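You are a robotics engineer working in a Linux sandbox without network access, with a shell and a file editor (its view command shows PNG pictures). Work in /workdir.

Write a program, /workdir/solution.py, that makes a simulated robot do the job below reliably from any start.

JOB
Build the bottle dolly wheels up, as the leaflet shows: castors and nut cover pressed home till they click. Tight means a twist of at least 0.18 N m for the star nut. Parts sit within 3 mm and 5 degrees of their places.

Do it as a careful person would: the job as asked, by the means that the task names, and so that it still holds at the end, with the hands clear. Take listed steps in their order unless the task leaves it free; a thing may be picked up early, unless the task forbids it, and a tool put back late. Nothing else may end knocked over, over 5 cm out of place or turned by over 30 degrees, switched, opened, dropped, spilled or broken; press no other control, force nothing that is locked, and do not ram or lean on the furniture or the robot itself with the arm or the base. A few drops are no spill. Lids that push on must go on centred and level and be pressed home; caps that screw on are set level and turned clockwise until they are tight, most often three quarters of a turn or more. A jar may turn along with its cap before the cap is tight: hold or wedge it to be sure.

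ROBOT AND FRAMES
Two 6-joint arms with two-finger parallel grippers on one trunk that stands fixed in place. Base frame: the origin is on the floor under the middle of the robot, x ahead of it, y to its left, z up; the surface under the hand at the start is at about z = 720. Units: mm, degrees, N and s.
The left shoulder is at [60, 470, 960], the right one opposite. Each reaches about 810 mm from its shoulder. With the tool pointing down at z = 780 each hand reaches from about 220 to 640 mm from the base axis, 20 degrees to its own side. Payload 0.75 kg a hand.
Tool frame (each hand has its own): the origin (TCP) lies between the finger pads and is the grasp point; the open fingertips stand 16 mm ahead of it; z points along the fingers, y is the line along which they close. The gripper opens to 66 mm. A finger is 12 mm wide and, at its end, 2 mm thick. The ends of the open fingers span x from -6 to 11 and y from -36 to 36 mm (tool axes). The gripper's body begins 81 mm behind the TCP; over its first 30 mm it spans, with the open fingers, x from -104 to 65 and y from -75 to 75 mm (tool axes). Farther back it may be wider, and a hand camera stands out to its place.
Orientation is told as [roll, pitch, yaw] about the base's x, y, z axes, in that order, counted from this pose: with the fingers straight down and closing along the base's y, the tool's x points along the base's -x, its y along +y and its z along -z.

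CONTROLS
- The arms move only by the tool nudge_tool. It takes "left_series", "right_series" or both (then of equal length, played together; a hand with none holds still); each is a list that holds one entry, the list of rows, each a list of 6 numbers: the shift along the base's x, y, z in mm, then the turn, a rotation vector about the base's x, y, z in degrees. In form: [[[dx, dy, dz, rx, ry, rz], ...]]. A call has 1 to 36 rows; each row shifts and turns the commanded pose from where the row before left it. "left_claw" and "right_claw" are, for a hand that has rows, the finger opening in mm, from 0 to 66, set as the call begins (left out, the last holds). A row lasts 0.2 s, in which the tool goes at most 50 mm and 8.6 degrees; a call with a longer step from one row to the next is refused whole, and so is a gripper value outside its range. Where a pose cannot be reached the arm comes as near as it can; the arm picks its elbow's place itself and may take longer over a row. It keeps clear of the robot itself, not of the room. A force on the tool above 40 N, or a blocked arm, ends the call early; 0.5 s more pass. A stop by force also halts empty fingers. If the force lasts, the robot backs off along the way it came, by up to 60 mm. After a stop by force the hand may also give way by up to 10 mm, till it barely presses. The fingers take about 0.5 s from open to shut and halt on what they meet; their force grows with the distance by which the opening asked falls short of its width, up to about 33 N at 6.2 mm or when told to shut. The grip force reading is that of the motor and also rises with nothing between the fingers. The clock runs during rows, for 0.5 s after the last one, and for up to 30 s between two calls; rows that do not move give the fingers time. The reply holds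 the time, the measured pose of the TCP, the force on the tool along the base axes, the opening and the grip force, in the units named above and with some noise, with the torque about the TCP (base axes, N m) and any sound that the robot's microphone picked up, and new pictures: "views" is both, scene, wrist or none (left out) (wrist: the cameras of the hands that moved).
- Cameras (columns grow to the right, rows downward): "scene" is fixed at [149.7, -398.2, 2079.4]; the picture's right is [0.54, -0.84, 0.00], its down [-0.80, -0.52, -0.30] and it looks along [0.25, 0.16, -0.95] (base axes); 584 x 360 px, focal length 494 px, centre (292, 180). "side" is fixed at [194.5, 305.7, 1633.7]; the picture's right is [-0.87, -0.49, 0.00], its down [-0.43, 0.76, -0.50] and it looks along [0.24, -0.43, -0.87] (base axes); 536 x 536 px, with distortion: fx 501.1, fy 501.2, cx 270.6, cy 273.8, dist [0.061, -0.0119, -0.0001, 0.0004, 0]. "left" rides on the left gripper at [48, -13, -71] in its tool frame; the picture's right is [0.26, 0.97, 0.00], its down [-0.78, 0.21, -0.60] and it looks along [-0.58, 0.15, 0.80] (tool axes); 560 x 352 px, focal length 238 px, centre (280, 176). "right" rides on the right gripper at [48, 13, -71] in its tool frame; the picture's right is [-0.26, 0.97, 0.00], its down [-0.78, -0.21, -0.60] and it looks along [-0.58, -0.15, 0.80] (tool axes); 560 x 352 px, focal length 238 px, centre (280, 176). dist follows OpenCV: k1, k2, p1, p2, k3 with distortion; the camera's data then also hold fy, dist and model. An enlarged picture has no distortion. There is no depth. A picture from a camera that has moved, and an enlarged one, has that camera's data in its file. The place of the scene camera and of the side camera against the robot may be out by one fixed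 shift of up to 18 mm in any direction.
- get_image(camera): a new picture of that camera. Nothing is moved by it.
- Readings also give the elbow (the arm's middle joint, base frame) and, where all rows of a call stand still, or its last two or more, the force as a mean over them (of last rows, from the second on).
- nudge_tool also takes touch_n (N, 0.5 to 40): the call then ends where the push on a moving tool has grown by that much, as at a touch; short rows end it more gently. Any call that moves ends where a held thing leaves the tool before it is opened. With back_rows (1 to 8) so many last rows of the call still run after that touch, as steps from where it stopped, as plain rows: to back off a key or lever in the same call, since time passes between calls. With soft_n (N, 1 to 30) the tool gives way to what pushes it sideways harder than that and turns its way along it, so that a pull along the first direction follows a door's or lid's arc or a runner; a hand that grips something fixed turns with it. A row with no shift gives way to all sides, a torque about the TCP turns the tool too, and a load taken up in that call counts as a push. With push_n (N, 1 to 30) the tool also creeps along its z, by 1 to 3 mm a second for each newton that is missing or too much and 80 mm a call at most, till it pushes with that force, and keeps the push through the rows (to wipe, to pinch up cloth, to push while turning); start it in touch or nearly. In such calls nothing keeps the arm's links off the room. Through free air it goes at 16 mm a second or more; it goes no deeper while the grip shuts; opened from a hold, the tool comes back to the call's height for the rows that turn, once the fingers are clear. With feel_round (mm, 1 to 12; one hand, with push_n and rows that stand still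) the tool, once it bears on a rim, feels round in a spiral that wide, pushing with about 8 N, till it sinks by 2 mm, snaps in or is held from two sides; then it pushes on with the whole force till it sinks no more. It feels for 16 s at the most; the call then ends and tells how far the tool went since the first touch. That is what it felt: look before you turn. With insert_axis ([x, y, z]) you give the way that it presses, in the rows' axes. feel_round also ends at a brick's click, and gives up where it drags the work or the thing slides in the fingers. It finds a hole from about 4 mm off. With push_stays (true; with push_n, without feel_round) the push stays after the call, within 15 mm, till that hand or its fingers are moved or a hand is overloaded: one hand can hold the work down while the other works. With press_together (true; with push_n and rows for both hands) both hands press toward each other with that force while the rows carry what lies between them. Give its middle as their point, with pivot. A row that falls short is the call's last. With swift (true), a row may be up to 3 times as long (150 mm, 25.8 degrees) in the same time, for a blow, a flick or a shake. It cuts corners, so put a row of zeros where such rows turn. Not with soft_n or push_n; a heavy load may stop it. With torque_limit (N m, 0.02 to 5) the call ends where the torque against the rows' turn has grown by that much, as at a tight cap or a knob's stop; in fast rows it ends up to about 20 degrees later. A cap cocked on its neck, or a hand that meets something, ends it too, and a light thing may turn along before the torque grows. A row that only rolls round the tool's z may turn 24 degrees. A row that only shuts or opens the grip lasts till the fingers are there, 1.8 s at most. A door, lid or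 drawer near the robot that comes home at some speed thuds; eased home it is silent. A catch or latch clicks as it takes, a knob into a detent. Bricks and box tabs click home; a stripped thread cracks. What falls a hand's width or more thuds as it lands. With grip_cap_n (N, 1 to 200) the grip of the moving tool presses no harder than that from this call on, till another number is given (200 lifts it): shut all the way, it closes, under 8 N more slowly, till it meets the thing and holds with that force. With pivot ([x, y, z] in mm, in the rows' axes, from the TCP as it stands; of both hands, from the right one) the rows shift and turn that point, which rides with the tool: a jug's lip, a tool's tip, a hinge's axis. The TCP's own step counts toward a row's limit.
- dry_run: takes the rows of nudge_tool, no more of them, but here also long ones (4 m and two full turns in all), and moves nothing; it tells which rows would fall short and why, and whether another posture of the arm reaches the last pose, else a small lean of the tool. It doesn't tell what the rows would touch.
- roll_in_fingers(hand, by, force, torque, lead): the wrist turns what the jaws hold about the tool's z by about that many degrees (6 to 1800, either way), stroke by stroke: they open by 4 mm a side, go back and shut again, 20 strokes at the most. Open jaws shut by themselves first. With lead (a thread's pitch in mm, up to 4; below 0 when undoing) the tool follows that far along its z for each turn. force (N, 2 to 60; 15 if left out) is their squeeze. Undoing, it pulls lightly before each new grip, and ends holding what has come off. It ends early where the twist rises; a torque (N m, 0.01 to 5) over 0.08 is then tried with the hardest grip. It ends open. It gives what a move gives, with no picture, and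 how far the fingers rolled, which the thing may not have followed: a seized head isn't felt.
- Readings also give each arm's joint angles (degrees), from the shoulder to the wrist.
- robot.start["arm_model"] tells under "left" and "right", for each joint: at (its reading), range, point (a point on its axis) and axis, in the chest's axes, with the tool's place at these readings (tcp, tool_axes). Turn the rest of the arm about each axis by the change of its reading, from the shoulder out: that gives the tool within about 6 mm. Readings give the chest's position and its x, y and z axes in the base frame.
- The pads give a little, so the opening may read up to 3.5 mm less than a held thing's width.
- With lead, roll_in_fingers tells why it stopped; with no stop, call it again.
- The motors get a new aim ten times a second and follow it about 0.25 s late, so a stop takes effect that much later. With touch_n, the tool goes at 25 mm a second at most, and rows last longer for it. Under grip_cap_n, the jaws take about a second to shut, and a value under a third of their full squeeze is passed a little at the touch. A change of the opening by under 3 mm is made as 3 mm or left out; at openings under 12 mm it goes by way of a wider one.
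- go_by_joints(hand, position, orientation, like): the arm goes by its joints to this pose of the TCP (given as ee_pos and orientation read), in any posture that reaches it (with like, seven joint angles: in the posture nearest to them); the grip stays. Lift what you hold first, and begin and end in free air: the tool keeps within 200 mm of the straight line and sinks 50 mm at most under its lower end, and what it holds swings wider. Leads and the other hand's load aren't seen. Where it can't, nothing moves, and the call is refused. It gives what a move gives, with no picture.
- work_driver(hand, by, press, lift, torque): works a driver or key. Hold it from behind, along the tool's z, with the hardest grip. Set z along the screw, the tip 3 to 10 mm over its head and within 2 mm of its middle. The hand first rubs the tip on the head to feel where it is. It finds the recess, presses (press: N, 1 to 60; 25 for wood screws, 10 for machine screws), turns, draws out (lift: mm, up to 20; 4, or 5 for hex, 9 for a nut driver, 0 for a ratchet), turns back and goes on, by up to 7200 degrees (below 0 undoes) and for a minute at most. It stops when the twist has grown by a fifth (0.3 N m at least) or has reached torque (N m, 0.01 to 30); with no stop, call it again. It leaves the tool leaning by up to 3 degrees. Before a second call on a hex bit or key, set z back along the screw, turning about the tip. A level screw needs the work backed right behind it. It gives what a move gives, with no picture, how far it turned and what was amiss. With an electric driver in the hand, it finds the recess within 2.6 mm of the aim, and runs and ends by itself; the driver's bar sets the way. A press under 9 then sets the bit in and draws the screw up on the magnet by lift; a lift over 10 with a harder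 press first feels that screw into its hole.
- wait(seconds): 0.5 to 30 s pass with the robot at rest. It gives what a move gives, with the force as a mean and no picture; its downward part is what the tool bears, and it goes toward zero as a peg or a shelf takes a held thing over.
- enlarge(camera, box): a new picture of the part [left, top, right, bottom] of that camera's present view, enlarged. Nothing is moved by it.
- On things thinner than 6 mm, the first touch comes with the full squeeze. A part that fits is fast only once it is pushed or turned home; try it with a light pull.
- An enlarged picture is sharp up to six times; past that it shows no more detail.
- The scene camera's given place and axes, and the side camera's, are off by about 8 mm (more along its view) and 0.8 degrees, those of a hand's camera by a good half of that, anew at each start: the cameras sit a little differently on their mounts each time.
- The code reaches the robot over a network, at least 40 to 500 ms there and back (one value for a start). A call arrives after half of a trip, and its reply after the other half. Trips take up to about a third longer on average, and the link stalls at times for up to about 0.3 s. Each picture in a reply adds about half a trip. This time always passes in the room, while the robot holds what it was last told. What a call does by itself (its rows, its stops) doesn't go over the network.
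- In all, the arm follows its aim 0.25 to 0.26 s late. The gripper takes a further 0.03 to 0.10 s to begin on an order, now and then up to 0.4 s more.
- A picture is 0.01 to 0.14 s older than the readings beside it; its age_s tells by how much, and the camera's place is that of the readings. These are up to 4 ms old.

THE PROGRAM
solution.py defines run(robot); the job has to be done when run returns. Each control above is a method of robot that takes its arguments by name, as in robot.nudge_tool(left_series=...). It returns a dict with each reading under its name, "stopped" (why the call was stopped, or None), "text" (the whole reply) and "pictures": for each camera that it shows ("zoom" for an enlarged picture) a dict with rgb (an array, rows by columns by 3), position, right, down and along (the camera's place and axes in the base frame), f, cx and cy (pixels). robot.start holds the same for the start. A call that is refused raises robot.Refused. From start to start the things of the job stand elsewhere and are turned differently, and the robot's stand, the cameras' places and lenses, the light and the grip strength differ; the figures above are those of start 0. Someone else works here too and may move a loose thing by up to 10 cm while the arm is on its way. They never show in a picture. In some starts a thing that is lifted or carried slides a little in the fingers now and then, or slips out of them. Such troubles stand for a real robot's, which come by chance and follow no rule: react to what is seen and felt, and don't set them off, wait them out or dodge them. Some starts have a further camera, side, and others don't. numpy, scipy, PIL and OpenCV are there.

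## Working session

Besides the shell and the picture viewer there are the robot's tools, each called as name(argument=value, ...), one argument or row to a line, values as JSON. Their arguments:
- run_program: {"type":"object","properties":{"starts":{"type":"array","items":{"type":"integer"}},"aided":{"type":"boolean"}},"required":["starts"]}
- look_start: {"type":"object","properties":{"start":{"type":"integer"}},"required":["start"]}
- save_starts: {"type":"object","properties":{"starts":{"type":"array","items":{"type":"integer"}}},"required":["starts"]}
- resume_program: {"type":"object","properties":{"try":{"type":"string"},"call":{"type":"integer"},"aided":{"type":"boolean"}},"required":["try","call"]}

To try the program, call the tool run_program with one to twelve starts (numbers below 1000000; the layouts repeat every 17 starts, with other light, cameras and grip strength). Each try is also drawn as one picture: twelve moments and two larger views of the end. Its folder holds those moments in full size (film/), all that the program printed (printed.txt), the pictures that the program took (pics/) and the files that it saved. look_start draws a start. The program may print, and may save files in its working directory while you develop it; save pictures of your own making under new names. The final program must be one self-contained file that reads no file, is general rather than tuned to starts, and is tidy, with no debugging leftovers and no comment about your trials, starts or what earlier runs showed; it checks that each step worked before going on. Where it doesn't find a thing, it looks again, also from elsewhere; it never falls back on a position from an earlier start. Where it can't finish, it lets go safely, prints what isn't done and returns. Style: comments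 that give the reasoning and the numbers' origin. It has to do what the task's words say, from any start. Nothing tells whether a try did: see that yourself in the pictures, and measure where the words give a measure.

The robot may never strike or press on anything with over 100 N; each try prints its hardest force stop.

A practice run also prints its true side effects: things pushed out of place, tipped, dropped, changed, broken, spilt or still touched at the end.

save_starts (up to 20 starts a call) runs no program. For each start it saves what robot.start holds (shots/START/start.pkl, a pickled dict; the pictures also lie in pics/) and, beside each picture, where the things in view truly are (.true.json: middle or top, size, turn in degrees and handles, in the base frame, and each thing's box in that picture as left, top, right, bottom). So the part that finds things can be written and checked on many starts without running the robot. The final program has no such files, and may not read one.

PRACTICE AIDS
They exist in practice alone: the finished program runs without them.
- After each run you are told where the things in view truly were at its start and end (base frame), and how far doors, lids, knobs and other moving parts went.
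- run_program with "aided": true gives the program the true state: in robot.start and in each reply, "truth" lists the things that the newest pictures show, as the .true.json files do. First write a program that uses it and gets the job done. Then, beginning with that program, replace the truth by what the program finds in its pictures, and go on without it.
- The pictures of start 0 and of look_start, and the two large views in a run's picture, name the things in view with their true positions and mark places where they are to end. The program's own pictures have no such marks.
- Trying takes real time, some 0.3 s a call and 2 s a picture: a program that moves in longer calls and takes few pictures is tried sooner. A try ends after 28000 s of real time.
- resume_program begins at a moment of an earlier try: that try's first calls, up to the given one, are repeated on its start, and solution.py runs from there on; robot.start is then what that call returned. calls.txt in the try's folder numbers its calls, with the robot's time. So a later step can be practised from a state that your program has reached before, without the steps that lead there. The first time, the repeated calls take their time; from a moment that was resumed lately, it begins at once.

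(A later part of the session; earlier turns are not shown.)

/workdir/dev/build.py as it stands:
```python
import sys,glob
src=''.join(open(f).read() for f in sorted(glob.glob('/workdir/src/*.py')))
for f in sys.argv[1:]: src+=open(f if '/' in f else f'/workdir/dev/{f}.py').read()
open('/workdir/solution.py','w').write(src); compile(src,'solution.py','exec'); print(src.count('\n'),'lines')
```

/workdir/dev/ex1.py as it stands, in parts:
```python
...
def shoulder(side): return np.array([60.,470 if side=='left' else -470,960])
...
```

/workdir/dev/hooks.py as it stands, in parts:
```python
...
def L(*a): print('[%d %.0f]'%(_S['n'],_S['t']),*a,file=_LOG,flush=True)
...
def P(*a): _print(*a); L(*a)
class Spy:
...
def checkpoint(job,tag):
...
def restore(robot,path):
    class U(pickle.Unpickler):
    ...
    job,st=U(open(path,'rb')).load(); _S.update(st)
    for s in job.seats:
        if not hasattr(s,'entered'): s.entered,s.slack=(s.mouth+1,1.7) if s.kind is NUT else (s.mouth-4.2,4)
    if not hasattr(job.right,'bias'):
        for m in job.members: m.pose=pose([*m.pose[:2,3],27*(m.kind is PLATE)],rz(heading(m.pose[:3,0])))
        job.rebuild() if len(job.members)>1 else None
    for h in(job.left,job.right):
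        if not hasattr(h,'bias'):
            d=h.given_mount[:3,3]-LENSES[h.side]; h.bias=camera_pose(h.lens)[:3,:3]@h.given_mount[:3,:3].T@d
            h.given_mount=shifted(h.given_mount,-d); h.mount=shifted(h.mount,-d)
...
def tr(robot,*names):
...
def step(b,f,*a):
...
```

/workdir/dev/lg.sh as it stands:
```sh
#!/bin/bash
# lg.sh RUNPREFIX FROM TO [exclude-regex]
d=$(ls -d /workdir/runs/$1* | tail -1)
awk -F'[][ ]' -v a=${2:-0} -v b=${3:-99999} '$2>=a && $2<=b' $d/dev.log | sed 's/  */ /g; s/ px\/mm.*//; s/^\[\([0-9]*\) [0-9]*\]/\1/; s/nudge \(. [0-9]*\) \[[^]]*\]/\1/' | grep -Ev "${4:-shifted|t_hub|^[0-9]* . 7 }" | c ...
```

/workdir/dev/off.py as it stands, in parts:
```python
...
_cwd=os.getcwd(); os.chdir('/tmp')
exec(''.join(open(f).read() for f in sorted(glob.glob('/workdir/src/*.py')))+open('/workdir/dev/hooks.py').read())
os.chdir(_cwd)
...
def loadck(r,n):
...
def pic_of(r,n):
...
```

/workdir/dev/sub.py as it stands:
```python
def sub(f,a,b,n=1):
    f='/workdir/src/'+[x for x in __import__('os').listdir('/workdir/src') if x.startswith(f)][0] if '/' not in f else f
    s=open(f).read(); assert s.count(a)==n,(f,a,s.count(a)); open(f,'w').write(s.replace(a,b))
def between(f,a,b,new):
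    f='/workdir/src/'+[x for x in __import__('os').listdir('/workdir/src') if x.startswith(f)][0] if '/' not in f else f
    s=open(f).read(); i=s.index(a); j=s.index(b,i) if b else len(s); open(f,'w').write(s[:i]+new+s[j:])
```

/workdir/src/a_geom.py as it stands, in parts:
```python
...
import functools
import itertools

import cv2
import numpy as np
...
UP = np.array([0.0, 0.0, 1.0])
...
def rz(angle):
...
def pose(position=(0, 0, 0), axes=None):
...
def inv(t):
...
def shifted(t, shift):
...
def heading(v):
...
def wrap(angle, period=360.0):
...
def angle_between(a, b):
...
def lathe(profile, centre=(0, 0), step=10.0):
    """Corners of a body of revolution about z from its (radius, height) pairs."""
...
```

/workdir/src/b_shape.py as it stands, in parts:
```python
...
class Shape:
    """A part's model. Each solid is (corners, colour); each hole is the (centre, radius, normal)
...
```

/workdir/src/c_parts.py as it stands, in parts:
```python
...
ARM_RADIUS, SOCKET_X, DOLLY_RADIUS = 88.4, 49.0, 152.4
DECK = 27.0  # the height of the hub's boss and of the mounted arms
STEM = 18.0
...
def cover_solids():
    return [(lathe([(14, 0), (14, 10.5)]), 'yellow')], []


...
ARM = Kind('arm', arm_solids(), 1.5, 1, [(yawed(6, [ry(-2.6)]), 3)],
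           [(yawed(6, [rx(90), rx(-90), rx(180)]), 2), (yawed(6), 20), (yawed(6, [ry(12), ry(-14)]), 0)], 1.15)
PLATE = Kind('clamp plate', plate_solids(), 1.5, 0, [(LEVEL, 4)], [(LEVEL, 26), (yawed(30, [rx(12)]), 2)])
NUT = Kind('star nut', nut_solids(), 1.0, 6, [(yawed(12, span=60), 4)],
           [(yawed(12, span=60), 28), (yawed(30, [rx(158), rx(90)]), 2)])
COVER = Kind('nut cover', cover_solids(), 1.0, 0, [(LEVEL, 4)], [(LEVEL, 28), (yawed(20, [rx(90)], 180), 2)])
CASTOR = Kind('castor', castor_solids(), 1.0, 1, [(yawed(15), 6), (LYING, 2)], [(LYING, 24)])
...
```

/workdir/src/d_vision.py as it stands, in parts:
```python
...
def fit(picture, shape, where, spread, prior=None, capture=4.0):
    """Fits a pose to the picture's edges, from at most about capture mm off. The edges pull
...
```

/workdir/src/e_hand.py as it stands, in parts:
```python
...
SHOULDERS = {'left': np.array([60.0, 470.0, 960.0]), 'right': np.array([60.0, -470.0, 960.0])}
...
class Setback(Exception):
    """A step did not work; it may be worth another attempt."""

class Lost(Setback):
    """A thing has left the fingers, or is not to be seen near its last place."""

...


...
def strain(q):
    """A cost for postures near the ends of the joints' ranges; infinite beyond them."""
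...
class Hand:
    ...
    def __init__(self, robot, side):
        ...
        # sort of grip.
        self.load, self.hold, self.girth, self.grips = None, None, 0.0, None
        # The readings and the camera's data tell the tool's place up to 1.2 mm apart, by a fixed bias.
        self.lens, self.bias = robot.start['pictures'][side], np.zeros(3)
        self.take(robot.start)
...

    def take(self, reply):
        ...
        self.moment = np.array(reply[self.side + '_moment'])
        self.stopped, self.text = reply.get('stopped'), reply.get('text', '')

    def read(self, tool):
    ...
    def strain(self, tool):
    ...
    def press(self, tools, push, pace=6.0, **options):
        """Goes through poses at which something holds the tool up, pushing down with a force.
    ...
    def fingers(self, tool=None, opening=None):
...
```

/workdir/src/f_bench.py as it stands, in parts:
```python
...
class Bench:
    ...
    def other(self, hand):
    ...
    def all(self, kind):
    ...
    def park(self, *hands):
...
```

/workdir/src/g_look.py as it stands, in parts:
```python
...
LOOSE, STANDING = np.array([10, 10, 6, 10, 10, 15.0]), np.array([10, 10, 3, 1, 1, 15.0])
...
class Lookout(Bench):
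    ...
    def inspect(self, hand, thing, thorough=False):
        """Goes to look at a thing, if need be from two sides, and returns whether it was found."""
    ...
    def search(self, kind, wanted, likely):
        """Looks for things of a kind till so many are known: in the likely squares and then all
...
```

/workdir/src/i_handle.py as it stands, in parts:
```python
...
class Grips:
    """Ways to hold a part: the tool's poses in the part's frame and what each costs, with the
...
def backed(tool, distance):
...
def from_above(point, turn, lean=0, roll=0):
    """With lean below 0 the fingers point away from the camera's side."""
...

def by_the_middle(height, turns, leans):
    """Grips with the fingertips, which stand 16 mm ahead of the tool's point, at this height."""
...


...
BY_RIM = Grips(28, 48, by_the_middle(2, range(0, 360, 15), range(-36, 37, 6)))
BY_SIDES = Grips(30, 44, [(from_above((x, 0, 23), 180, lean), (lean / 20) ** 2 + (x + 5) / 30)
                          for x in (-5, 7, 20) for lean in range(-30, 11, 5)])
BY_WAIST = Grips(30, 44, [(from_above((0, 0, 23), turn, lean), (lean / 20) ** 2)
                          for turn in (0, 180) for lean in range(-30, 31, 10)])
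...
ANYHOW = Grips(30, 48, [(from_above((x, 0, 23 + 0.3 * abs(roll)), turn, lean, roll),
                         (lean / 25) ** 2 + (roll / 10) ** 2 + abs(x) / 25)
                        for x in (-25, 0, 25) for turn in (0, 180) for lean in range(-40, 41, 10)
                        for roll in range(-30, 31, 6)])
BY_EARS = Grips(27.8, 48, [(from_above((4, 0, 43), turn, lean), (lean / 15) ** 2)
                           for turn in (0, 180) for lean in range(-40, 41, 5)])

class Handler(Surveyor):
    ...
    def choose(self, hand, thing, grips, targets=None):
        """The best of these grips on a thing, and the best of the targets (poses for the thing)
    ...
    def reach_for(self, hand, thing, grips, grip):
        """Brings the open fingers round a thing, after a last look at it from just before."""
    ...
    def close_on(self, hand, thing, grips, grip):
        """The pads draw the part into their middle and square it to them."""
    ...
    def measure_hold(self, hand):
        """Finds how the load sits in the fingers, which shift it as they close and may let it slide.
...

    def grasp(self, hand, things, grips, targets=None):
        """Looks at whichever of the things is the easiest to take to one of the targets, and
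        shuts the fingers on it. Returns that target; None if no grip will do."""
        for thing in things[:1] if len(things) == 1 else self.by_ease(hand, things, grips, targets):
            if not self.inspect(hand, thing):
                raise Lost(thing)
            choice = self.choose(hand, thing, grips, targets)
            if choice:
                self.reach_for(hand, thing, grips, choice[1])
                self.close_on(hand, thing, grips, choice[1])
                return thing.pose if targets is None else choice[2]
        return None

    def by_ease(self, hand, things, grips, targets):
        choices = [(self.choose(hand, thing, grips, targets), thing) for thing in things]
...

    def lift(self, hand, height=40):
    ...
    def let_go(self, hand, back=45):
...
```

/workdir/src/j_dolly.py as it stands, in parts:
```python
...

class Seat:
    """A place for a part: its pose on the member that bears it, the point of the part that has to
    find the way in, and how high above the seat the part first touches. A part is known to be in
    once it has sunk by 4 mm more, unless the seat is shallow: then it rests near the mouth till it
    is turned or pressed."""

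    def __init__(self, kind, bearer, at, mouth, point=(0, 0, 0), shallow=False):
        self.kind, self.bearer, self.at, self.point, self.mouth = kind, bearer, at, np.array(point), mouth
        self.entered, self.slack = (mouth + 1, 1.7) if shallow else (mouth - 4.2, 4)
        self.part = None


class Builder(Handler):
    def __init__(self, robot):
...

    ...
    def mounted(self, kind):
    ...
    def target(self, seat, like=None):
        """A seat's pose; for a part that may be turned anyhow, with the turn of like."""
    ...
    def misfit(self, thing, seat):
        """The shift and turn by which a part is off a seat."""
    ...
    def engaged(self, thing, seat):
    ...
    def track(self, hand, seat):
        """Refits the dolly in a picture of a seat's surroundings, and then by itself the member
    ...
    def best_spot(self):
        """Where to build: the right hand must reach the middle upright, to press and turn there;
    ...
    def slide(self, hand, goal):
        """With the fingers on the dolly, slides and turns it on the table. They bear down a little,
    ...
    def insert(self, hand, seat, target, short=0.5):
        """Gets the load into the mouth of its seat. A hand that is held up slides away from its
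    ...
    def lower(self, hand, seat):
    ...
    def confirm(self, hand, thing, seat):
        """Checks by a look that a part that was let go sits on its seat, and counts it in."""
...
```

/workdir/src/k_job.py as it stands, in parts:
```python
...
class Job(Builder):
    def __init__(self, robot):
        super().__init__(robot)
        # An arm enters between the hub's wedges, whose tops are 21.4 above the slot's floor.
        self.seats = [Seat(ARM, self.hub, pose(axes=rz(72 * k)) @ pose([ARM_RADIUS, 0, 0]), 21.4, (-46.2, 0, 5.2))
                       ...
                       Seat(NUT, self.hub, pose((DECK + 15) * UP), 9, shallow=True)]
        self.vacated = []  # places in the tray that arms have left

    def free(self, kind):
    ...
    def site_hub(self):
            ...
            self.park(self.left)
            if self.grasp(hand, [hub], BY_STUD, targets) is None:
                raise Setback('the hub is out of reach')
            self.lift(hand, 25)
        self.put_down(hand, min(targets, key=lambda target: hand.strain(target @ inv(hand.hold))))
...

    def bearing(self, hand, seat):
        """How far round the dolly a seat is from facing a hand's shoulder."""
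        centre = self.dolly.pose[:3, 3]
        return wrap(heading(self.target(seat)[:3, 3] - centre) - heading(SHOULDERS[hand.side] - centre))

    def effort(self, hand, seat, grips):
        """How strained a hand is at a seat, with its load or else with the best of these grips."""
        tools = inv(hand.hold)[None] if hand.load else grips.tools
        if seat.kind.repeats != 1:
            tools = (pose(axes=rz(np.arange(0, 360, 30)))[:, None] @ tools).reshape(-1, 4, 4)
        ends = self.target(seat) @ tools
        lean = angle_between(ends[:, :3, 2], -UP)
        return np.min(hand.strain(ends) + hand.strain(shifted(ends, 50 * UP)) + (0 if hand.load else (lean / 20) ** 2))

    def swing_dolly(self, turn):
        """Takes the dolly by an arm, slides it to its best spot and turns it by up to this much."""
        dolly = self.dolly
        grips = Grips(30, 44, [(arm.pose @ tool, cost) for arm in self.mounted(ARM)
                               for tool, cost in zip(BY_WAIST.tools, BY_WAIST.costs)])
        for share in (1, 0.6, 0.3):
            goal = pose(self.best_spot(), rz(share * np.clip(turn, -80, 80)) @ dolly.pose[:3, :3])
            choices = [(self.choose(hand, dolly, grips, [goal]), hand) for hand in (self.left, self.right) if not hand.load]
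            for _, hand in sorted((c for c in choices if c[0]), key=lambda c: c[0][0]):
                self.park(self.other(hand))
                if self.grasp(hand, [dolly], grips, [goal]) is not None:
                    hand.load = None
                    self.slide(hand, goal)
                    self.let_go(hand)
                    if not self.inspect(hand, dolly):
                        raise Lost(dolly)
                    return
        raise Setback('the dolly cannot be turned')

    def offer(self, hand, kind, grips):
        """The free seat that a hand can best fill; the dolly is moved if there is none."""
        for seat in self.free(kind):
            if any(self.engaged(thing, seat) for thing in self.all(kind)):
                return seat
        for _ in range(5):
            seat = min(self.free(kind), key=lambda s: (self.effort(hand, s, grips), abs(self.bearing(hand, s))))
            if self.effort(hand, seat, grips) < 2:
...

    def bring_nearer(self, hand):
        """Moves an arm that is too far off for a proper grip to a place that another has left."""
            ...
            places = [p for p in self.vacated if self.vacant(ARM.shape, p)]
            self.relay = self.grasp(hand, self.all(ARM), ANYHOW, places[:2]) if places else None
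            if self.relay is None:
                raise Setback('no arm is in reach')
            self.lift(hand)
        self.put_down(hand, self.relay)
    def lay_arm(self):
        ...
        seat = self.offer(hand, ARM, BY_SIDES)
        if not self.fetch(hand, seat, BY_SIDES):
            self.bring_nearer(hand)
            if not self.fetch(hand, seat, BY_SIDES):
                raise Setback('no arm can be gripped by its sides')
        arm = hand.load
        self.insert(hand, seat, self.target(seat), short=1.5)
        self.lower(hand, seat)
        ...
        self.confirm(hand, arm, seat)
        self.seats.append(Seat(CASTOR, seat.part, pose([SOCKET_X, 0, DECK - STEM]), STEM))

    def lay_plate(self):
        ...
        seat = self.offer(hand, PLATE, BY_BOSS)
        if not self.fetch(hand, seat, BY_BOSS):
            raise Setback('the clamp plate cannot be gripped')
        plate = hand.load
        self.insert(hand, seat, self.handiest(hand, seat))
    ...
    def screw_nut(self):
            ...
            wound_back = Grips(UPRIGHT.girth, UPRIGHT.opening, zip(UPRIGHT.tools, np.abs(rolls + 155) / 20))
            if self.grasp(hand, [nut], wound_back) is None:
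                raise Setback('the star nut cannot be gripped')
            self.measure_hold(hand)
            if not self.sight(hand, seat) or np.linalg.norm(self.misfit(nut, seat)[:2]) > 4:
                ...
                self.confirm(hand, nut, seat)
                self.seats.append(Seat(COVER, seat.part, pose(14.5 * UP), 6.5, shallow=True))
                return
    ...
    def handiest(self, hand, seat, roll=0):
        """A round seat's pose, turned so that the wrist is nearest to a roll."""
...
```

View /workdir/view/a.png

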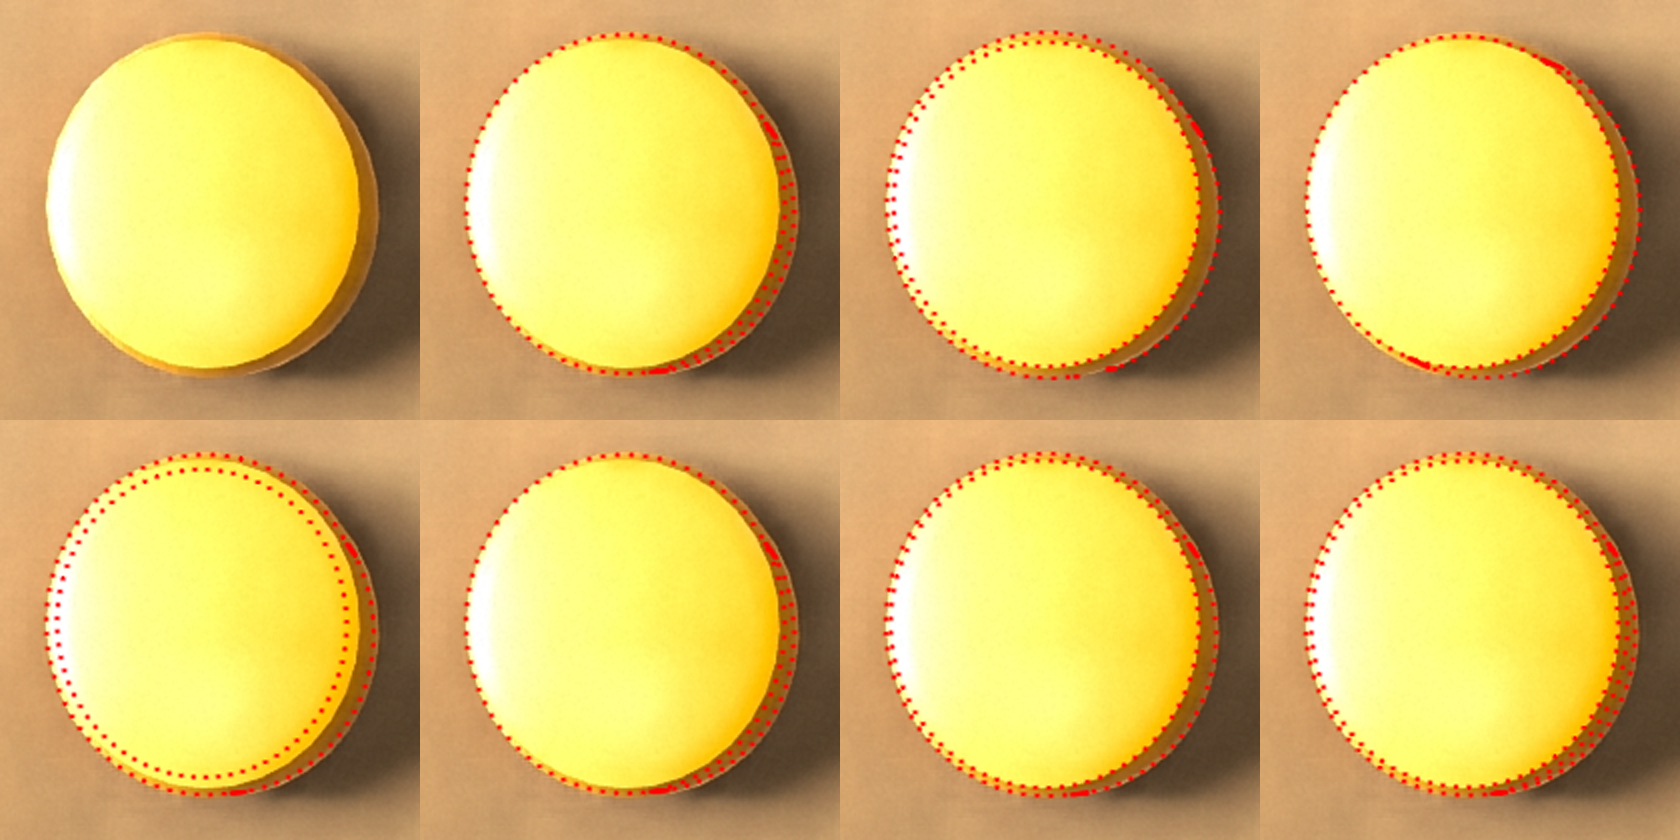

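```bash
cd /workdir; cat > dev/t12.py <<'E'
exec(open('/workdir/dev/off.py').read())
b=loadck('033_start6',623); p=pic_of('033_start6',622); c=b.all(COVER)[0]
for prof in ([(14,0),(14,8.6),(13.8,9.3),(13.3,9.8)],[(14,0),(14,9.2),(13.8,9.9),(13.2,10.5)],[(14,0),(14,8.2),(13.8,9),(13.2,9.6)],[(14,0),(14,8.8),(13.8,9.5),(13.2,10)]):
    sh=Shape([(lathe(prof),'yellow')],[],1.0)
    T=pose([*c.pose[:2,3],724]); s=fit(p,sh,T,STANDING); print(prof,s.edges,s.pose[:3,3],angle_between(s.pose[:3,2],UP))
E
python3 dev/t12.py
python3 - <<'E'
exec(open('/workdir/dev/sub.py').read())
sub('c_',"return [(lathe([(14, 0), (14, 10.5)]), 'yellow')], []","return [(lathe([(14, 0), (14, 8.8), (13.8, 9.5), (13.2, 10)]), 'yellow')], []")
between('i_','def by_the_middle','BY_SIDES','''def by_the_middle(heights, turns, leans):
    """Grips with the fingertips, which stand 16 mm ahead of the tool's point, at the first of these
    heights or, for want of room, at a later one."""
    return [(backed(from_above((0, 0, height + 5 + abs(lean) / 14), turn, lean), 11), (lean / 15) ** 2 + k)
            for k, height in enumerate(heights) for turn in turns for lean in leans]


BY_STUD = Grips(13, 40, by_the_middle((30,), range(0, 360, 15), range(-40, 41, 8)))
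BY_BOSS = Grips(37.4, 56, by_the_middle((6,), range(0, 360, 15), range(-30, 31, 6)))
BY_FLANGE = Grips(45, 62, by_the_middle((2, 5), range(0, 360, 15), range(-42, 43, 6)))
UPRIGHT = Grips(45, 62, by_the_middle((1,), range(0, 360, 5), (0,)))
BY_RIM = Grips(28, 48, by_the_middle((2, 4.5), range(0, 360, 15), range(-36, 37, 6)))
''')
E
cat > dev/m7.py <<'E'

def run(robot):
    robot=Spy(robot); b=restore(robot,'/workdir/runs/033_start6/ck_619.pkl'); h=b.right
    try:
        seat=b.offer(h,COVER,BY_RIM); step(b,b.fetch,h,seat,BY_RIM); cover=h.load
        b.insert(h,seat,b.handiest(h,seat)); tr(robot,'cover','hub'); checkpoint(b,'in')
        for push in (8,12,16,20,24,28,32,36,40,44):
            h.press([shifted(b.target(seat,cover.pose),b.misfit(cover,seat)[2]*UP)@inv(h.hold)],push); L(push,b.misfit(cover,seat))
            if 'click' in h.text: break
        L(h.text)
        b.measure_hold(h); b.track(h,seat); tr(robot,'cover','hub')
        b.let_go(h); b.confirm(h,cover,seat); tr(robot,'cover','hub'); checkpoint(b,'cover')
    except Setback as e: P('gave up',e)
E
python3 dev/build.py hooks m7; tail -5 runs/033_start6/calls.txt; sed -n 1,5p runs/033_start6/calls.txt
```

```text
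[(14, 0), (14, 8.6), (13.8, 9.3), (13.3, 9.8)] 0.8096073139594827 [ 303.86 -412.23  724.4 ] 1.008708967985468
[(14, 0), (14, 9.2), (13.8, 9.9), (13.2, 10.5)] 0.7706178575608562 [ 304.07 -411.85  724.62] 0.4795255853298218
[(14, 0), (14, 8.2), (13.8, 9), (13.2, 9.6)] 0.7468518383838769 [ 304.1  -411.87  725.64] 0.6790810210075104
[(14, 0), (14, 8.8), (13.8, 9.5), (13.2, 10)] 0.7652224180280351 [ 304.08 -411.83  725.03] 0.5204732361516297
2056 lines
619 894.0 s enlarge
620 894.6 s get_image
621 898.8 s nudge_tool
622 898.9 s enlarge
623 899.1 s enlarge
1 5.0 s nudge_tool
2 7.1 s nudge_tool
3 7.3 s enlarge
4 7.7 s enlarge
5 13.0 s nudge_tool
```

resume_program(
  try="033_start6",
  call=619,
  aided=true,
)

```text
start 6: the program ran to its end; ended at 947 s after 43 calls; force stops 0; side effects: none; picture: runs/034_start6/film.png
truly, at the start (base frame, mm): dolly hub middle [393.0, -65.0, 745.0], turned 80.0 degrees; dolly arm middle [250.0, 179.0, 736.0], turned -76.0 degrees; dolly arm middle [304.0, 193.0, 736.0], turned -76.0 degrees; dolly arm middle [359.0, 207.0, 736.0], turned -76.0 degrees; dolly arm middle [413.0, 220.0, 736.0], turned -76.0 degrees; dolly arm middle [467.0, 234.0, 736.0], turned -76.0 degrees; clamp plate middle [277.0, -301.0, 731.0], turned -48.0 degrees; star nut middle [238.0, -412.0, 734.0], turned -90.0 degrees; nut cover middle [308.0, -412.0, 729.0], turned -90.0 degrees; castor middle [385.0, -290.0, 755.0], turned 0.0 degrees; castor middle [385.0, -352.0, 755.0], turned 0.0 degrees; castor middle [519.0, -270.0, 741.0], turned 50.0 degrees; castor middle [521.0, -376.0, 738.0], turned -36.0 degrees; castor middle [455.0, -383.0, 755.0], turned 0.0 degrees; second castor wheel middle [393.0, -352.0, 778.0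], turned to -0.0 degrees (shut 0.0, open 360.0); first castor wheel middle [393.0, -290.0, 778.0], turned to 0.0 degrees (shut 0.0, open 360.0)
truly, at the end (base frame, mm): dolly hub middle [403.0, -75.0, 745.0], turned -144.0 degrees; dolly arm middle [319.0, -47.0, 733.0], turned 161.0 degrees; dolly arm middle [404.0, 14.0, 733.0], turned 89.0 degrees; dolly arm middle [455.0, -146.0, 733.0], turned -53.0 degrees; dolly arm middle [487.0, -47.0, 733.0], turned 19.0 degrees; dolly arm middle [351.0, -147.0, 733.0], turned -126.0 degrees; clamp plate middle [403.0, -75.0, 754.0], turned -14.0 degrees; star nut middle [403.0, -75.0, 772.0], turned 95.0 degrees; nut cover middle [403.0, -75.0, 783.0], turned -19.0 degrees; castor middle [385.0, -289.0, 755.0], turned 0.0 degrees; castor middle [385.0, -351.0, 755.0], turned 0.0 degrees; castor middle [519.0, -270.0, 741.0], turned 50.0 degrees; castor middle [521.0, -376.0, 738.0], turned -36.0 degrees; castor middle [455.0, -382.0, 755.0], turned 0.0 degrees; first castor wheel middle [393.0, -289.0, 778.0], turned to 0.0 degrees (shut 0.0, open 360.0); third castor wheel middle [539.0, -257.0, 739.0], turned to -18.4 degrees (shut 0.0, open 360.0)
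truly, parts that move: second castor wheel turns from 0 (shut) to 360 (open) degrees: -0 at the start, -0 to -0 on the way, 0 at the end; first castor wheel turns from 0 (shut) to 360 (open) degrees: 0 at the start, 0 to 0 on the way, 0 at the end; third castor wheel turns from 0 (shut) to 360 (open) degrees: -18.5 at the start, -18.5 to -18.4 on the way, -18.4 at the end
```

```bash
cd /workdir; W=220 dev/lg.sh 034 619 999; python3 dev/fits.py 034 None 5
```

```text
619 > grasp right
620 r 16 {'right_claw': 66.0} -> [336.8, -397.1, 793.8] F [-0.4, 0.6, 1.2] M [0.0, 0.03, 0.07] w 65.6 
621 fit#287 cover e0.73 c0.95 s0.85 [ 303.7 -412.1 729.9] yaw 0.9 tilt 1.9
624 fit#288 cover e0.75 c0.98 s0.84 [ 303.3 -412. 730.6] yaw -2.5 tilt 1.6
625 r 8 -> [310.3, -411.1, 754.8] F [-1.4, 0.2, 1.4] M [-0.05, 0.08, -0.06] w 47.8 
625 lined up [ -0.75 0.33 -10.17 0.1 0.11 0.55] step [ -0.7 0.36 -10.17]
626 r 3 -> [309.9, -411.0, 745.0] F [-1.1, -1.0, 2.3] M [-0.02, 0.02, -0.04] w 47.8 
627 r 1 {'right_claw': 0.0} -> [310.2, -410.5, 744.8] F [-2.7, -0.8, 5.4] M [0.08, -0.01, -0.03] w 26.4 
628 r 8 -> [311.1, -410.2, 786.2] F [-0.8, -0.8, -2.5] M [0.02, -0.06, -0.02] w 26.4 
629 fit#289 cover e0.67 c0.83 s0.69 [ 304.8 -411.9 770.4] yaw -2.1 tilt 1.0
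629 STEP fetch 22s cpu 1s
629 CHECKPOINT fetch 629
629 > take_aim right nut cover
630 r 14 -> [434.4, -69.3, 838.0] F [-6.7, -6.1, 0.8] M [0.02, -0.04, -0.06] w 26.4 
631 fit#290 cover e0.79 c0.98 s0.70 [433.7 -74.7 821.3] yaw 70.4 tilt 1.7
632 fit#291 t_dolly e0.74 c0.95 s0.36 [394.3 -85.6 752.1] yaw -125.6 tilt 0.0
632 fit#292 t_nut e0.72 c0.94 s1.00 [401.1 -76.5 773.1] yaw -114.5 tilt 0.0
632 mis [32.48 1.74 39.2 -1.16 1.21 -0.01]
633 r 1 -> [402.7, -71.5, 825.6] F [5.2, 6.4, -1.9] M [-0.05, -0.04, 0.05] w 26.4 
637 lined up [ 0.05 -0.07 -3.14 0.24 0.02 0.04] step [ 0.16 0.19 -3.12]
638 fit#293 cover e0.82 c0.99 s0.68 [400.6 -77.1 791.6] yaw 71.8 tilt 0.5
639 fit#294 t_dolly e0.67 c0.96 s0.40 [394.7 -85.2 752.7] yaw -126.1 tilt 0.1
639 fit#295 t_nut e0.70 c0.86 s0.61 [401.6 -76.3 773.6] yaw -115.1 tilt 0.1
639 mis [-1. -0.81 8.85 -0.27 0.35 -0. ]
640 r 3 -> [401.6, -71.1, 803.1] F [-2.1, -2.9, 2.4] M [-0.01, 0.07, 0.0] w 26.4 
641 fit#296 cover e0.82 c0.99 s0.70 [401. -76.6 786.6] yaw 72.4 tilt 0.3
642 fit#297 t_dolly e0.67 c0.96 s0.39 [394.7 -84.9 752.5] yaw -126.1 tilt 0.1
642 fit#298 t_nut e0.71 c0.86 s0.62 [401.5 -75.9 773.5] yaw -114.6 tilt 0.1
642 mis [-0.59 -0.58 4.08 -0.26 0.13 0. ]
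642 ENTER nut cover [-0.5 0. ] True [-0.59 -0.58 4.08 -0.26 0.13 0. ]
643 TRUE dolly hub [403.0, -75.0, 745.0] -144.0 0 [720.0, 771.0]
643 TRUE nut cover [402.0, -76.0, 786.0] -18.0 1 [780.0, 792.0]
643 CHECKPOINT in 643
644 r 3 -> [402.0, -70.8, 802.1] F [0.2, -0.3, 1.2] M [-0.07, 0.03, 0.04] w 26.4 
644 8 [-0.21 -0.41 3.47 0.1 0.17 -0. ]
645 r 4 -> [402.0, -70.8, 800.5] F [2.6, 1.5, 8.9] M [-0.02, 0.06, 0.07] w 26.4 
645 12 [-0.14 -0.32 1.85 0.41 -0.09 -0. ]
646 r 4 -> [401.9, -70.9, 800.4] F [0.7, -1.0, 12.4] M [-0.05, -0.02, 0.07] w 26.4 
646 16 [-0.25 -0.37 1.74 0.55 -0.07 -0. ]
647 r 3 -> [402.0, -70.8, 800.1] F [3.6, 3.6, 16.8] M [-0.11, 0.08, 0.05] w 26.4 
647 20 [-0.09 -0.19 1.43 0.78 -0.27 -0. ]
648 TEXT heard: snap
648 r 4 -> [402.3, -71.0, 799.1] F [-0.1, -0.2, 18.3] M [-0.06, 0.04, 0.14] w 26.4 
648 24 [ 0.22 -0.37 0.42 0.86 -0.34 -0. ]
649 r 4 -> [402.3, -70.9, 799.0] F [-1.9, -2.5, 23.0] M [-0.09, -0.03, 0.09] w 26.4 
649 28 [ 0.2 -0.3 0.33 0.78 -0.27 -0. ]
650 r 3 -> [402.4, -70.9, 799.0] F [-2.4, -4.3, 27.2] M [-0.07, 0.03, 0.12] w 26.4 
650 32 [ 0.3 -0.3 0.33 0.78 -0.27 -0. ]
651 r 3 -> [402.4, -70.8, 798.8] F [-0.7, -0.9, 30.0] M [-0.16, 0.0, 0.12] w 26.4 
651 36 [ 0.27 -0.17 0.13 0.84 -0.2 -0. ]
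652 r 4 -> [402.4, -70.7, 796.4] F [0.6, 1.0, 31.4] M [-0.09, 0.09, 0.13] w 26.4 
652 40 [ 0.28 -0.06 -2.27 0.92 -0.26 -0. ]
653 r 4 -> [402.2, -70.9, 793.4] F [0.9, -1.0, 36.9] M [-0.11, 0.09, 0.2] w 26.4 
653 44 [-0.02 -0.31 -5.26 0.83 -0.06 0. ]
653 t: 939.1
654 fit#299 cover e0.44 c0.95 s0.73 [398.1 -76.9 784.7] yaw 70.4 tilt 11.1
654 fit#300 cover e0.77 c0.99 s0.56 [401.6 -76. 782.9] yaw 72.6 tilt 1.5
655 fit#301 t_dolly e0.67 c0.96 s0.37 [394.5 -84.9 752.4] yaw -126.0 tilt 0.1
655 fit#302 t_nut e0.69 c0.92 s0.61 [401.4 -76. 773.4] yaw -114.4 tilt 0.1
655 mis [ 0.14 -0.18 0.51 -1.17 0.75 -0. ]
656 TRUE dolly hub [403.0, -75.0, 745.0] -144.0 0 [720.0, 771.0]
656 TRUE nut cover [403.0, -75.0, 782.0] -19.0 0 [777.0, 788.0]
656 > let_go right
657 r 9 -> [402.0, -71.3, 793.8] F [-1.3, -1.4, -2.2] M [0.04, 0.08, 0.15] w 26.4 
658 r 1 {'right_claw': 42.4} -> [403.1, -71.9, 794.0] F [-0.1, -0.4, 0.2] M [0.08, -0.06, -0.05] w 42.2 
659 > confirm right nut cover nut cover
660 fit#303 cover e0.78 c0.98 s0.83 [401.3 -76.5 783.1] yaw 74.8 tilt 1.6
661 fit#304 t_dolly e0.69 c0.95 s0.48 [394.3 -85.5 752.1] yaw -126.0 tilt 0.1
661 fit#305 t_nut e0.75 c0.90 s0.83 [401.2 -76.5 773.1] yaw -115.1 tilt 0.1
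661 SEATED nut cover True [ 0.07 0. 0.98 -1.02 1.11 -0.01]
662 TRUE dolly hub [403.0, -75.0, 745.0] -144.0 0 [720.0, 771.0]
662 TRUE nut cover [403.0, -75.0, 783.0] -19.0 0 [777.0, 788.0]
662 CHECKPOINT cover 662
/workdir/runs/034_start6 19
```

View /workdir/view/a.png

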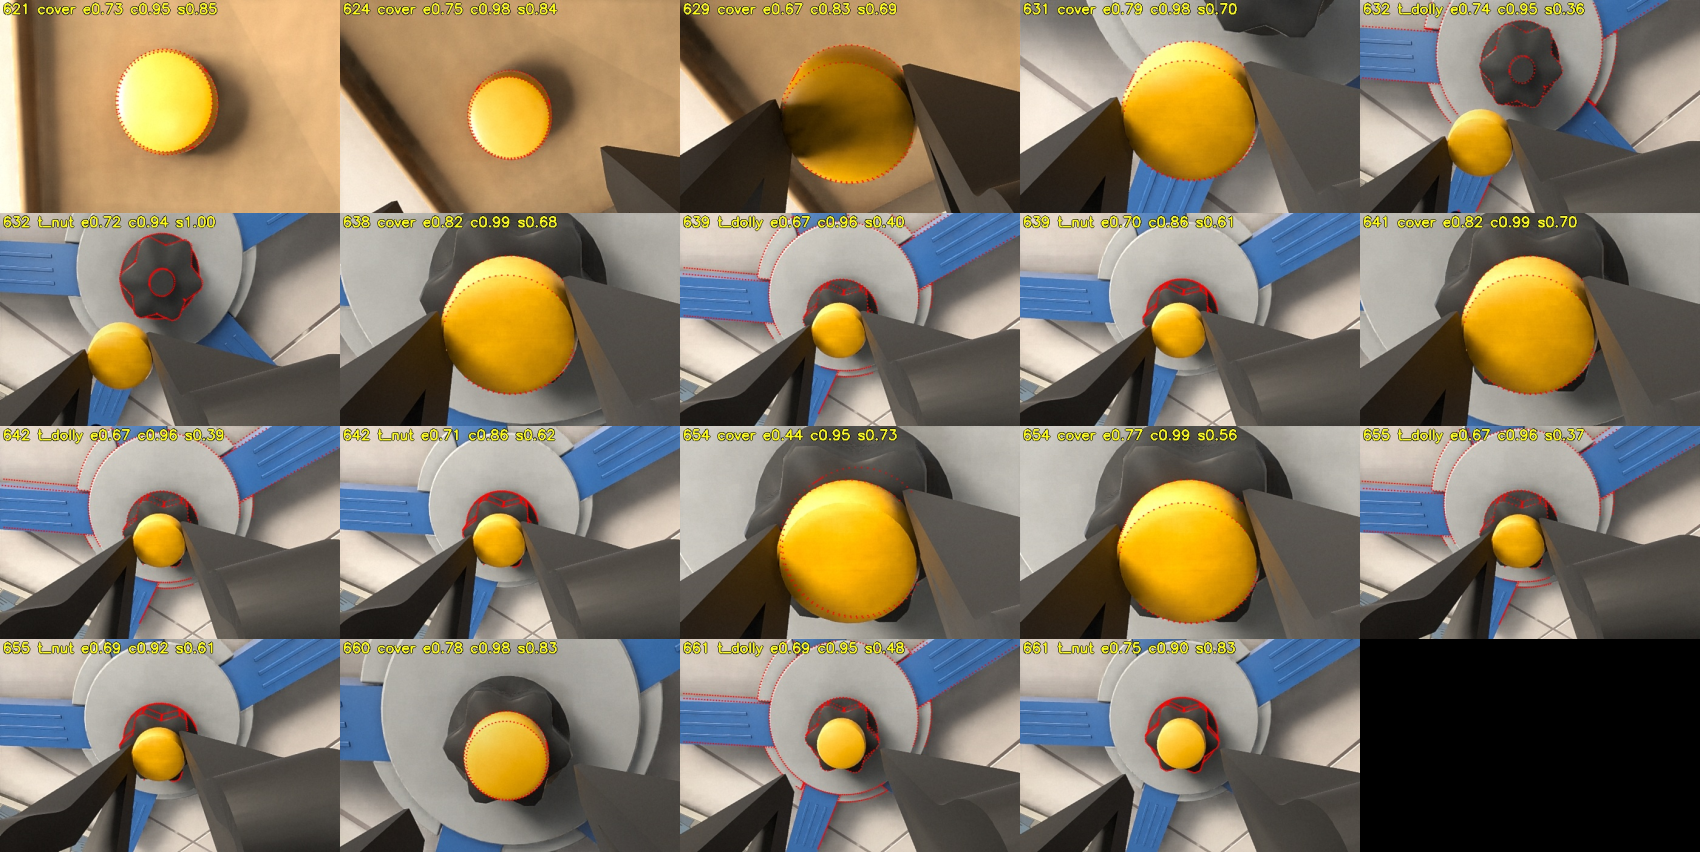

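```bash
cd /workdir
python3 - <<'E'
exec(open('/workdir/dev/sub.py').read())
sub('e_','''class Lost(Setback):''','''class NoGrip(Setback):
    """A hand cannot get at a thing as it lies."""


class Lost(Setback):''')
sub('e_','''        self.load, self.hold, self.girth, self.grips = None, None, 0.0, None
''','''        self.load, self.hold, self.girth, self.grips = None, None, 0.0, None
        self.clicks = 0  # how many were heard during its moves
''')
sub('e_','''        self.stopped, self.text = reply.get('stopped'), reply.get('text', '')
''','''        self.stopped = reply.get('stopped')
        self.clicks += bool(re.search('heard:.*(snap|click)', reply.get('text', '')))
''')
sub('a_','import itertools\n','import itertools\nimport re\n')
between('j_','class Seat:','class Builder','''class Seat:
    """A place for a part: its pose on the member that bears it, and the point of the part that has
    to find the way in. That point first touches at the height mouth above its place; it is known
    to be in when it is lower than entered and less than slack aside."""

    def __init__(self, kind, bearer, at, mouth, entered, slack=4.0, point=(0, 0, 0)):
        self.kind, self.bearer, self.at, self.point = kind, bearer, at, np.array(point)
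        self.mouth, self.entered, self.slack = mouth, entered, slack
        self.part, self.clicked = None, False


''')
between('i_','    def grasp(self','    def by_ease','''    def grasp(self, hand, things, grips, targets=None):
        """Looks at whichever of the things is the easiest to take to one of the targets, shuts
        the fingers on it, and returns that target."""
        for thing in things[:1] if len(things) == 1 else self.by_ease(hand, things, grips, targets):
            if not self.inspect(hand, thing):
                raise Lost(thing)
            choice = self.choose(hand, thing, grips, targets)
            if choice:
                self.reach_for(hand, thing, grips, choice[1])
                self.close_on(hand, thing, grips, choice[1])
                return choice[2]
        raise NoGrip(f'the {hand.side} hand finds no grip on the {things[0].kind.name}')

''')
between('k_','        # An arm enters','        self.vacated','''        # An arm enters between the hub's wedges, whose tops are 21.4 above the slot's floor. The nut
        # sinks by only 1.5 before its thread holds it up, so it has to be well centred instead.
        self.seats = [Seat(ARM, self.hub, pose(axes=rz(72 * k)) @ pose([ARM_RADIUS, 0, 0]), 21.4, 17.2,
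                           point=(-46.2, 0, 5.2)) for k in range(5)]
        self.seats += [Seat(PLATE, self.hub, pose(DECK * UP), 24, 19.8),
                       Seat(NUT, self.hub, pose((DECK + 15) * UP), 9, 10, slack=1.7)]
        self.relay = None
''')
sub('k_','''            if self.grasp(hand, [hub], BY_STUD, targets) is None:
                raise Setback('the hub is out of reach')
''','''            self.grasp(hand, [hub], BY_STUD, targets)
''')
between('k_','    def bearing(self','    def bring_nearer','''    def bearing(self, hand, seat):
        """How far round the dolly a seat is from facing a hand's shoulder."""
        centre = self.dolly.pose[:3, 3]
        return wrap(heading(self.target(seat)[:3, 3] - centre) - heading(SHOULDERS[hand.side] - centre))

    def effort(self, hand, seat, grips, frame):
        """How strained a hand is at a seat when the dolly has the pose frame: with its load, or
        else with the best of these grips."""
        tools, costs = (inv(hand.hold)[None], 0) if hand.load else (grips.tools, grips.costs)
        turns = (0,) if seat.kind.repeats == 1 else np.arange(0, 360, 30)
        ends = frame @ seat.bearer.pose @ seat.at @ pose(axes=rz(turns))[:, None] @ tools
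        return np.min(hand.strain(ends) + hand.strain(shifted(ends, 50 * UP)) + costs)

    def swing_dolly(self, turn):
        """Takes the dolly by an arm, slides it to its best spot and turns it by up to this much."""
        dolly = self.dolly
        grips = Grips(30, 44, [(arm.pose @ tool, cost) for arm in self.mounted(ARM)
                               for tool, cost in zip(BY_WAIST.tools, BY_WAIST.costs)])
        for most in (108, 72, 36):
            goal = pose(self.best_spot(), rz(np.clip(turn, -most, most)) @ dolly.pose[:3, :3])
            choices = [(self.choose(hand, dolly, grips, [goal]), hand) for hand in (self.left, self.right) if not hand.load]
            for _, hand in sorted((c for c in choices if c[0]), key=lambda c: c[0][0]):
                self.park(self.other(hand))
                self.grasp(hand, [dolly], grips, [goal])
                hand.load = None
                self.slide(hand, goal)
                self.let_go(hand)
                if not self.inspect(hand, dolly):
                    raise Lost(dolly)
                return
        raise Setback('the dolly cannot be turned')

    def offer(self, hand, kind, grips):
        """The free seat that a hand can best fill; the dolly is moved if there is none."""
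        seats = self.free(kind)
        for seat in seats:
            if any(self.engaged(thing, seat) for thing in self.all(kind)):
                return seat
        for _ in range(5):
            efforts = [self.effort(hand, seat, grips, self.dolly.pose) for seat in seats]
            if min(efforts) < 2:
                return seats[np.argmin(efforts + np.abs([self.bearing(hand, seat) for seat in seats]) / 1000)]
            if not self.mounted(ARM):
                self.site_hub()
                continue
            spot, axes = self.best_spot(), self.dolly.pose[:3, :3]
            self.swing_dolly(min(range(-180, 180, 6), key=lambda turn: abs(turn) / 150 + min(
                self.effort(hand, seat, grips, pose(spot, rz(turn) @ axes)) for seat in seats)))
        raise Setback(f'no seat for the {kind.name} is in reach')

    def fetch(self, hand, seat, grips, things=None):
        """Gets a part for a seat into the fingers. One that is part way onto its seat is taken
        where it is."""
        if not hand.load:
            self.park(self.other(hand))
            things = [t for t in self.all(seat.kind) if self.engaged(t, seat)] or things or self.all(seat.kind)
            turns = (0,) if seat.kind.repeats == 1 else range(0, 360, 30)
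            self.grasp(hand, things, grips, [self.target(seat) @ pose(axes=rz(turn)) for turn in turns])
            if not self.engaged(hand.load, seat):
                self.vacated += [hand.load.pose] * (seat.kind is ARM)
                self.lift(hand)

''')
sub('k_','''            self.relay = self.grasp(hand, self.all(ARM), ANYHOW, places[:2]) if places else None
            if self.relay is None:
                raise Setback('no arm is in reach')
''','''            if not places:
                raise Setback('no arm is in reach')
            self.relay = self.grasp(hand, self.all(ARM), ANYHOW, places[:2])
''')
sub('k_','''        if not self.fetch(hand, seat, BY_SIDES):
            self.bring_nearer(hand)
            if not self.fetch(hand, seat, BY_SIDES):
                raise Setback('no arm can be gripped by its sides')
''','''        try:
            self.fetch(hand, seat, BY_SIDES)
        except NoGrip:
            self.bring_nearer(hand)
            self.fetch(hand, seat, BY_SIDES)
''')
sub('k_',"pose([SOCKET_X, 0, DECK - STEM]), STEM))","pose([SOCKET_X, 0, DECK - STEM]), STEM, STEM - 4.5))")
sub('k_','''        if not self.fetch(hand, seat, BY_BOSS):
            raise Setback('the clamp plate cannot be gripped')
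''','''        self.fetch(hand, seat, BY_BOSS)
''')
sub('k_','''            if self.grasp(hand, [nut], wound_back) is None:
                raise Setback('the star nut cannot be gripped')
''','''            self.grasp(hand, [nut], wound_back)
''')
sub('k_',"pose(14.5 * UP), 6.5, shallow=True))","pose(14.5 * UP), 6.5, 4.3, slack=2.5))")
sub('i_','''BY_EARS = Grips(27.8, 48, [(from_above((4, 0, 43), turn, lean), (lean / 15) ** 2)
                           for turn in (0, 180) for lean in range(-40, 41, 5)])''','''# The wheel is on the far side from the camera, which would else see nothing of the fork.
BY_EARS = Grips(27.8, 48, [(from_above((4, 0, 43), 0, lean), (lean / 15) ** 2) for lean in range(-40, 41, 5)])''')
s=open('/workdir/dev/hooks.py').read()
s=s.replace("""    for s in job.seats:
        if not hasattr(s,'entered'): s.entered,s.slack=(s.mouth+1,1.7) if s.kind is NUT else (s.mouth-4.2,4)
""","""    for s in job.seats:
        if not hasattr(s,'entered'): s.entered,s.slack=(s.mouth+1,1.7) if s.kind is NUT else (s.mouth-4.2,4)
        if not hasattr(s,'clicked'):
            s.clicked=False
            if s.kind is COVER: s.entered,s.slack=4.3,2.5
    for h in(job.left,job.right):
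        if not hasattr(h,'clicks'): h.clicks=0
""")
open('/workdir/dev/hooks.py','w').write(s)
E
cat > dev/m8.py <<'E'

def run(robot):
    robot=Spy(robot); b=restore(robot,'/workdir/runs/034_start6/ck_662.pkl'); h=b.right
    try:
      for k in range(2):
        L('efforts',[(round(b.bearing(h,s)),round(b.effort(h,s,BY_EARS,b.dolly.pose),2)) for s in b.free(CASTOR)])
        seat=b.offer(h,CASTOR,BY_EARS); step(b,b.fetch,h,seat,BY_EARS); c=h.load; tr(robot,'castor')
        b.insert(h,seat,b.target(seat)); tr(robot,'castor','hub'); checkpoint(b,'in'); n=h.clicks
        b.lower(h,seat); L(b.misfit(c,seat))
        for push in (8,12,16,20,24,28,32,36,40,44):
            h.press([shifted(b.target(seat,c.pose),b.misfit(c,seat)[2]*UP)@inv(h.hold)],push); L(push,b.misfit(c,seat))
            if h.clicks>n: break
        b.measure_hold(h); b.track(h,seat); tr(robot,'castor','hub')
        b.let_go(h); b.confirm(h,c,seat); tr(robot,'castor','hub'); checkpoint(b,'castor')
    except Setback as e: P('gave up',e)
E
python3 dev/build.py hooks m8
```

```text
2069 lines
```

resume_program(
  try="034_start6",
  call=662,
  aided=true,
)

```text
start 6: the program ran to its end; ended at 1106 s after 132 calls; force stops 0; side effects: none; picture: runs/035_start6/film.png
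truly, at the start (base frame, mm): dolly hub middle [393.0, -65.0, 745.0], turned 80.0 degrees; dolly arm middle [250.0, 179.0, 736.0], turned -76.0 degrees; dolly arm middle [304.0, 193.0, 736.0], turned -76.0 degrees; dolly arm middle [359.0, 207.0, 736.0], turned -76.0 degrees; dolly arm middle [413.0, 220.0, 736.0], turned -76.0 degrees; dolly arm middle [467.0, 234.0, 736.0], turned -76.0 degrees; clamp plate middle [277.0, -301.0, 731.0], turned -48.0 degrees; star nut middle [238.0, -412.0, 734.0], turned -90.0 degrees; nut cover middle [308.0, -412.0, 729.0], turned -90.0 degrees; castor middle [385.0, -290.0, 755.0], turned 0.0 degrees; castor middle [385.0, -352.0, 755.0], turned 0.0 degrees; castor middle [519.0, -270.0, 741.0], turned 50.0 degrees; castor middle [521.0, -376.0, 738.0], turned -36.0 degrees; castor middle [455.0, -383.0, 755.0], turned 0.0 degrees; second castor wheel middle [393.0, -352.0, 778.0], turned to -0.0 degrees (shut 0.0, open 360.0); first castor wheel middle [393.0, -290.0, 778.0], turned to 0.0 degrees (shut 0.0, open 360.0)
truly, at the end (base frame, mm): dolly hub middle [402.0, -75.0, 746.0], turned -144.0 degrees; dolly arm middle [318.0, -47.0, 733.0], turned 161.0 degrees; dolly arm middle [402.0, 14.0, 733.0], turned 89.0 degrees; dolly arm middle [454.0, -146.0, 733.0], turned -53.0 degrees; dolly arm middle [486.0, -47.0, 733.0], turned 19.0 degrees; dolly arm middle [350.0, -147.0, 733.0], turned -125.0 degrees; clamp plate middle [402.0, -75.0, 754.0], turned -14.0 degrees; star nut middle [402.0, -75.0, 772.0], turned 96.0 degrees; nut cover middle [402.0, -75.0, 783.0], turned -19.0 degrees; castor middle [385.0, -290.0, 755.0], turned 0.0 degrees; castor middle [385.0, -352.0, 755.0], turned 0.0 degrees; castor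 middle [518.0, -270.0, 741.0], turned 49.0 degrees; castor middle [521.0, -373.0, 734.0], turned -27.0 degrees; castor middle [269.0, -30.0, 759.0], turned 162.0 degrees; fifth castor wheel middle [262.0, -28.0, 781.0], turned to -4.4 degrees (shut 0.0, open 360.0); dolly arm tray middle [358.0, 208.0, 726.0], turned -76.0 degrees
truly, parts that move: second castor wheel turns from 0 (shut) to 360 (open) degrees: -0 at the start, -0 to -0 on the way, 0 at the end; first castor wheel turns from 0 (shut) to 360 (open) degrees: 0 at the start, 0 to 0 on the way, 0 at the end; third castor wheel turns from 0 (shut) to 360 (open) degrees: -18.4 at the start, -18.4 to -18.4 on the way, -18.4 at the end; fifth castor wheel turns from 0 (shut) to 360 (open) degrees: 0 at the start, -4.4 to 0 on the way, -4.4 at the end
gave up lost track of the castor
```

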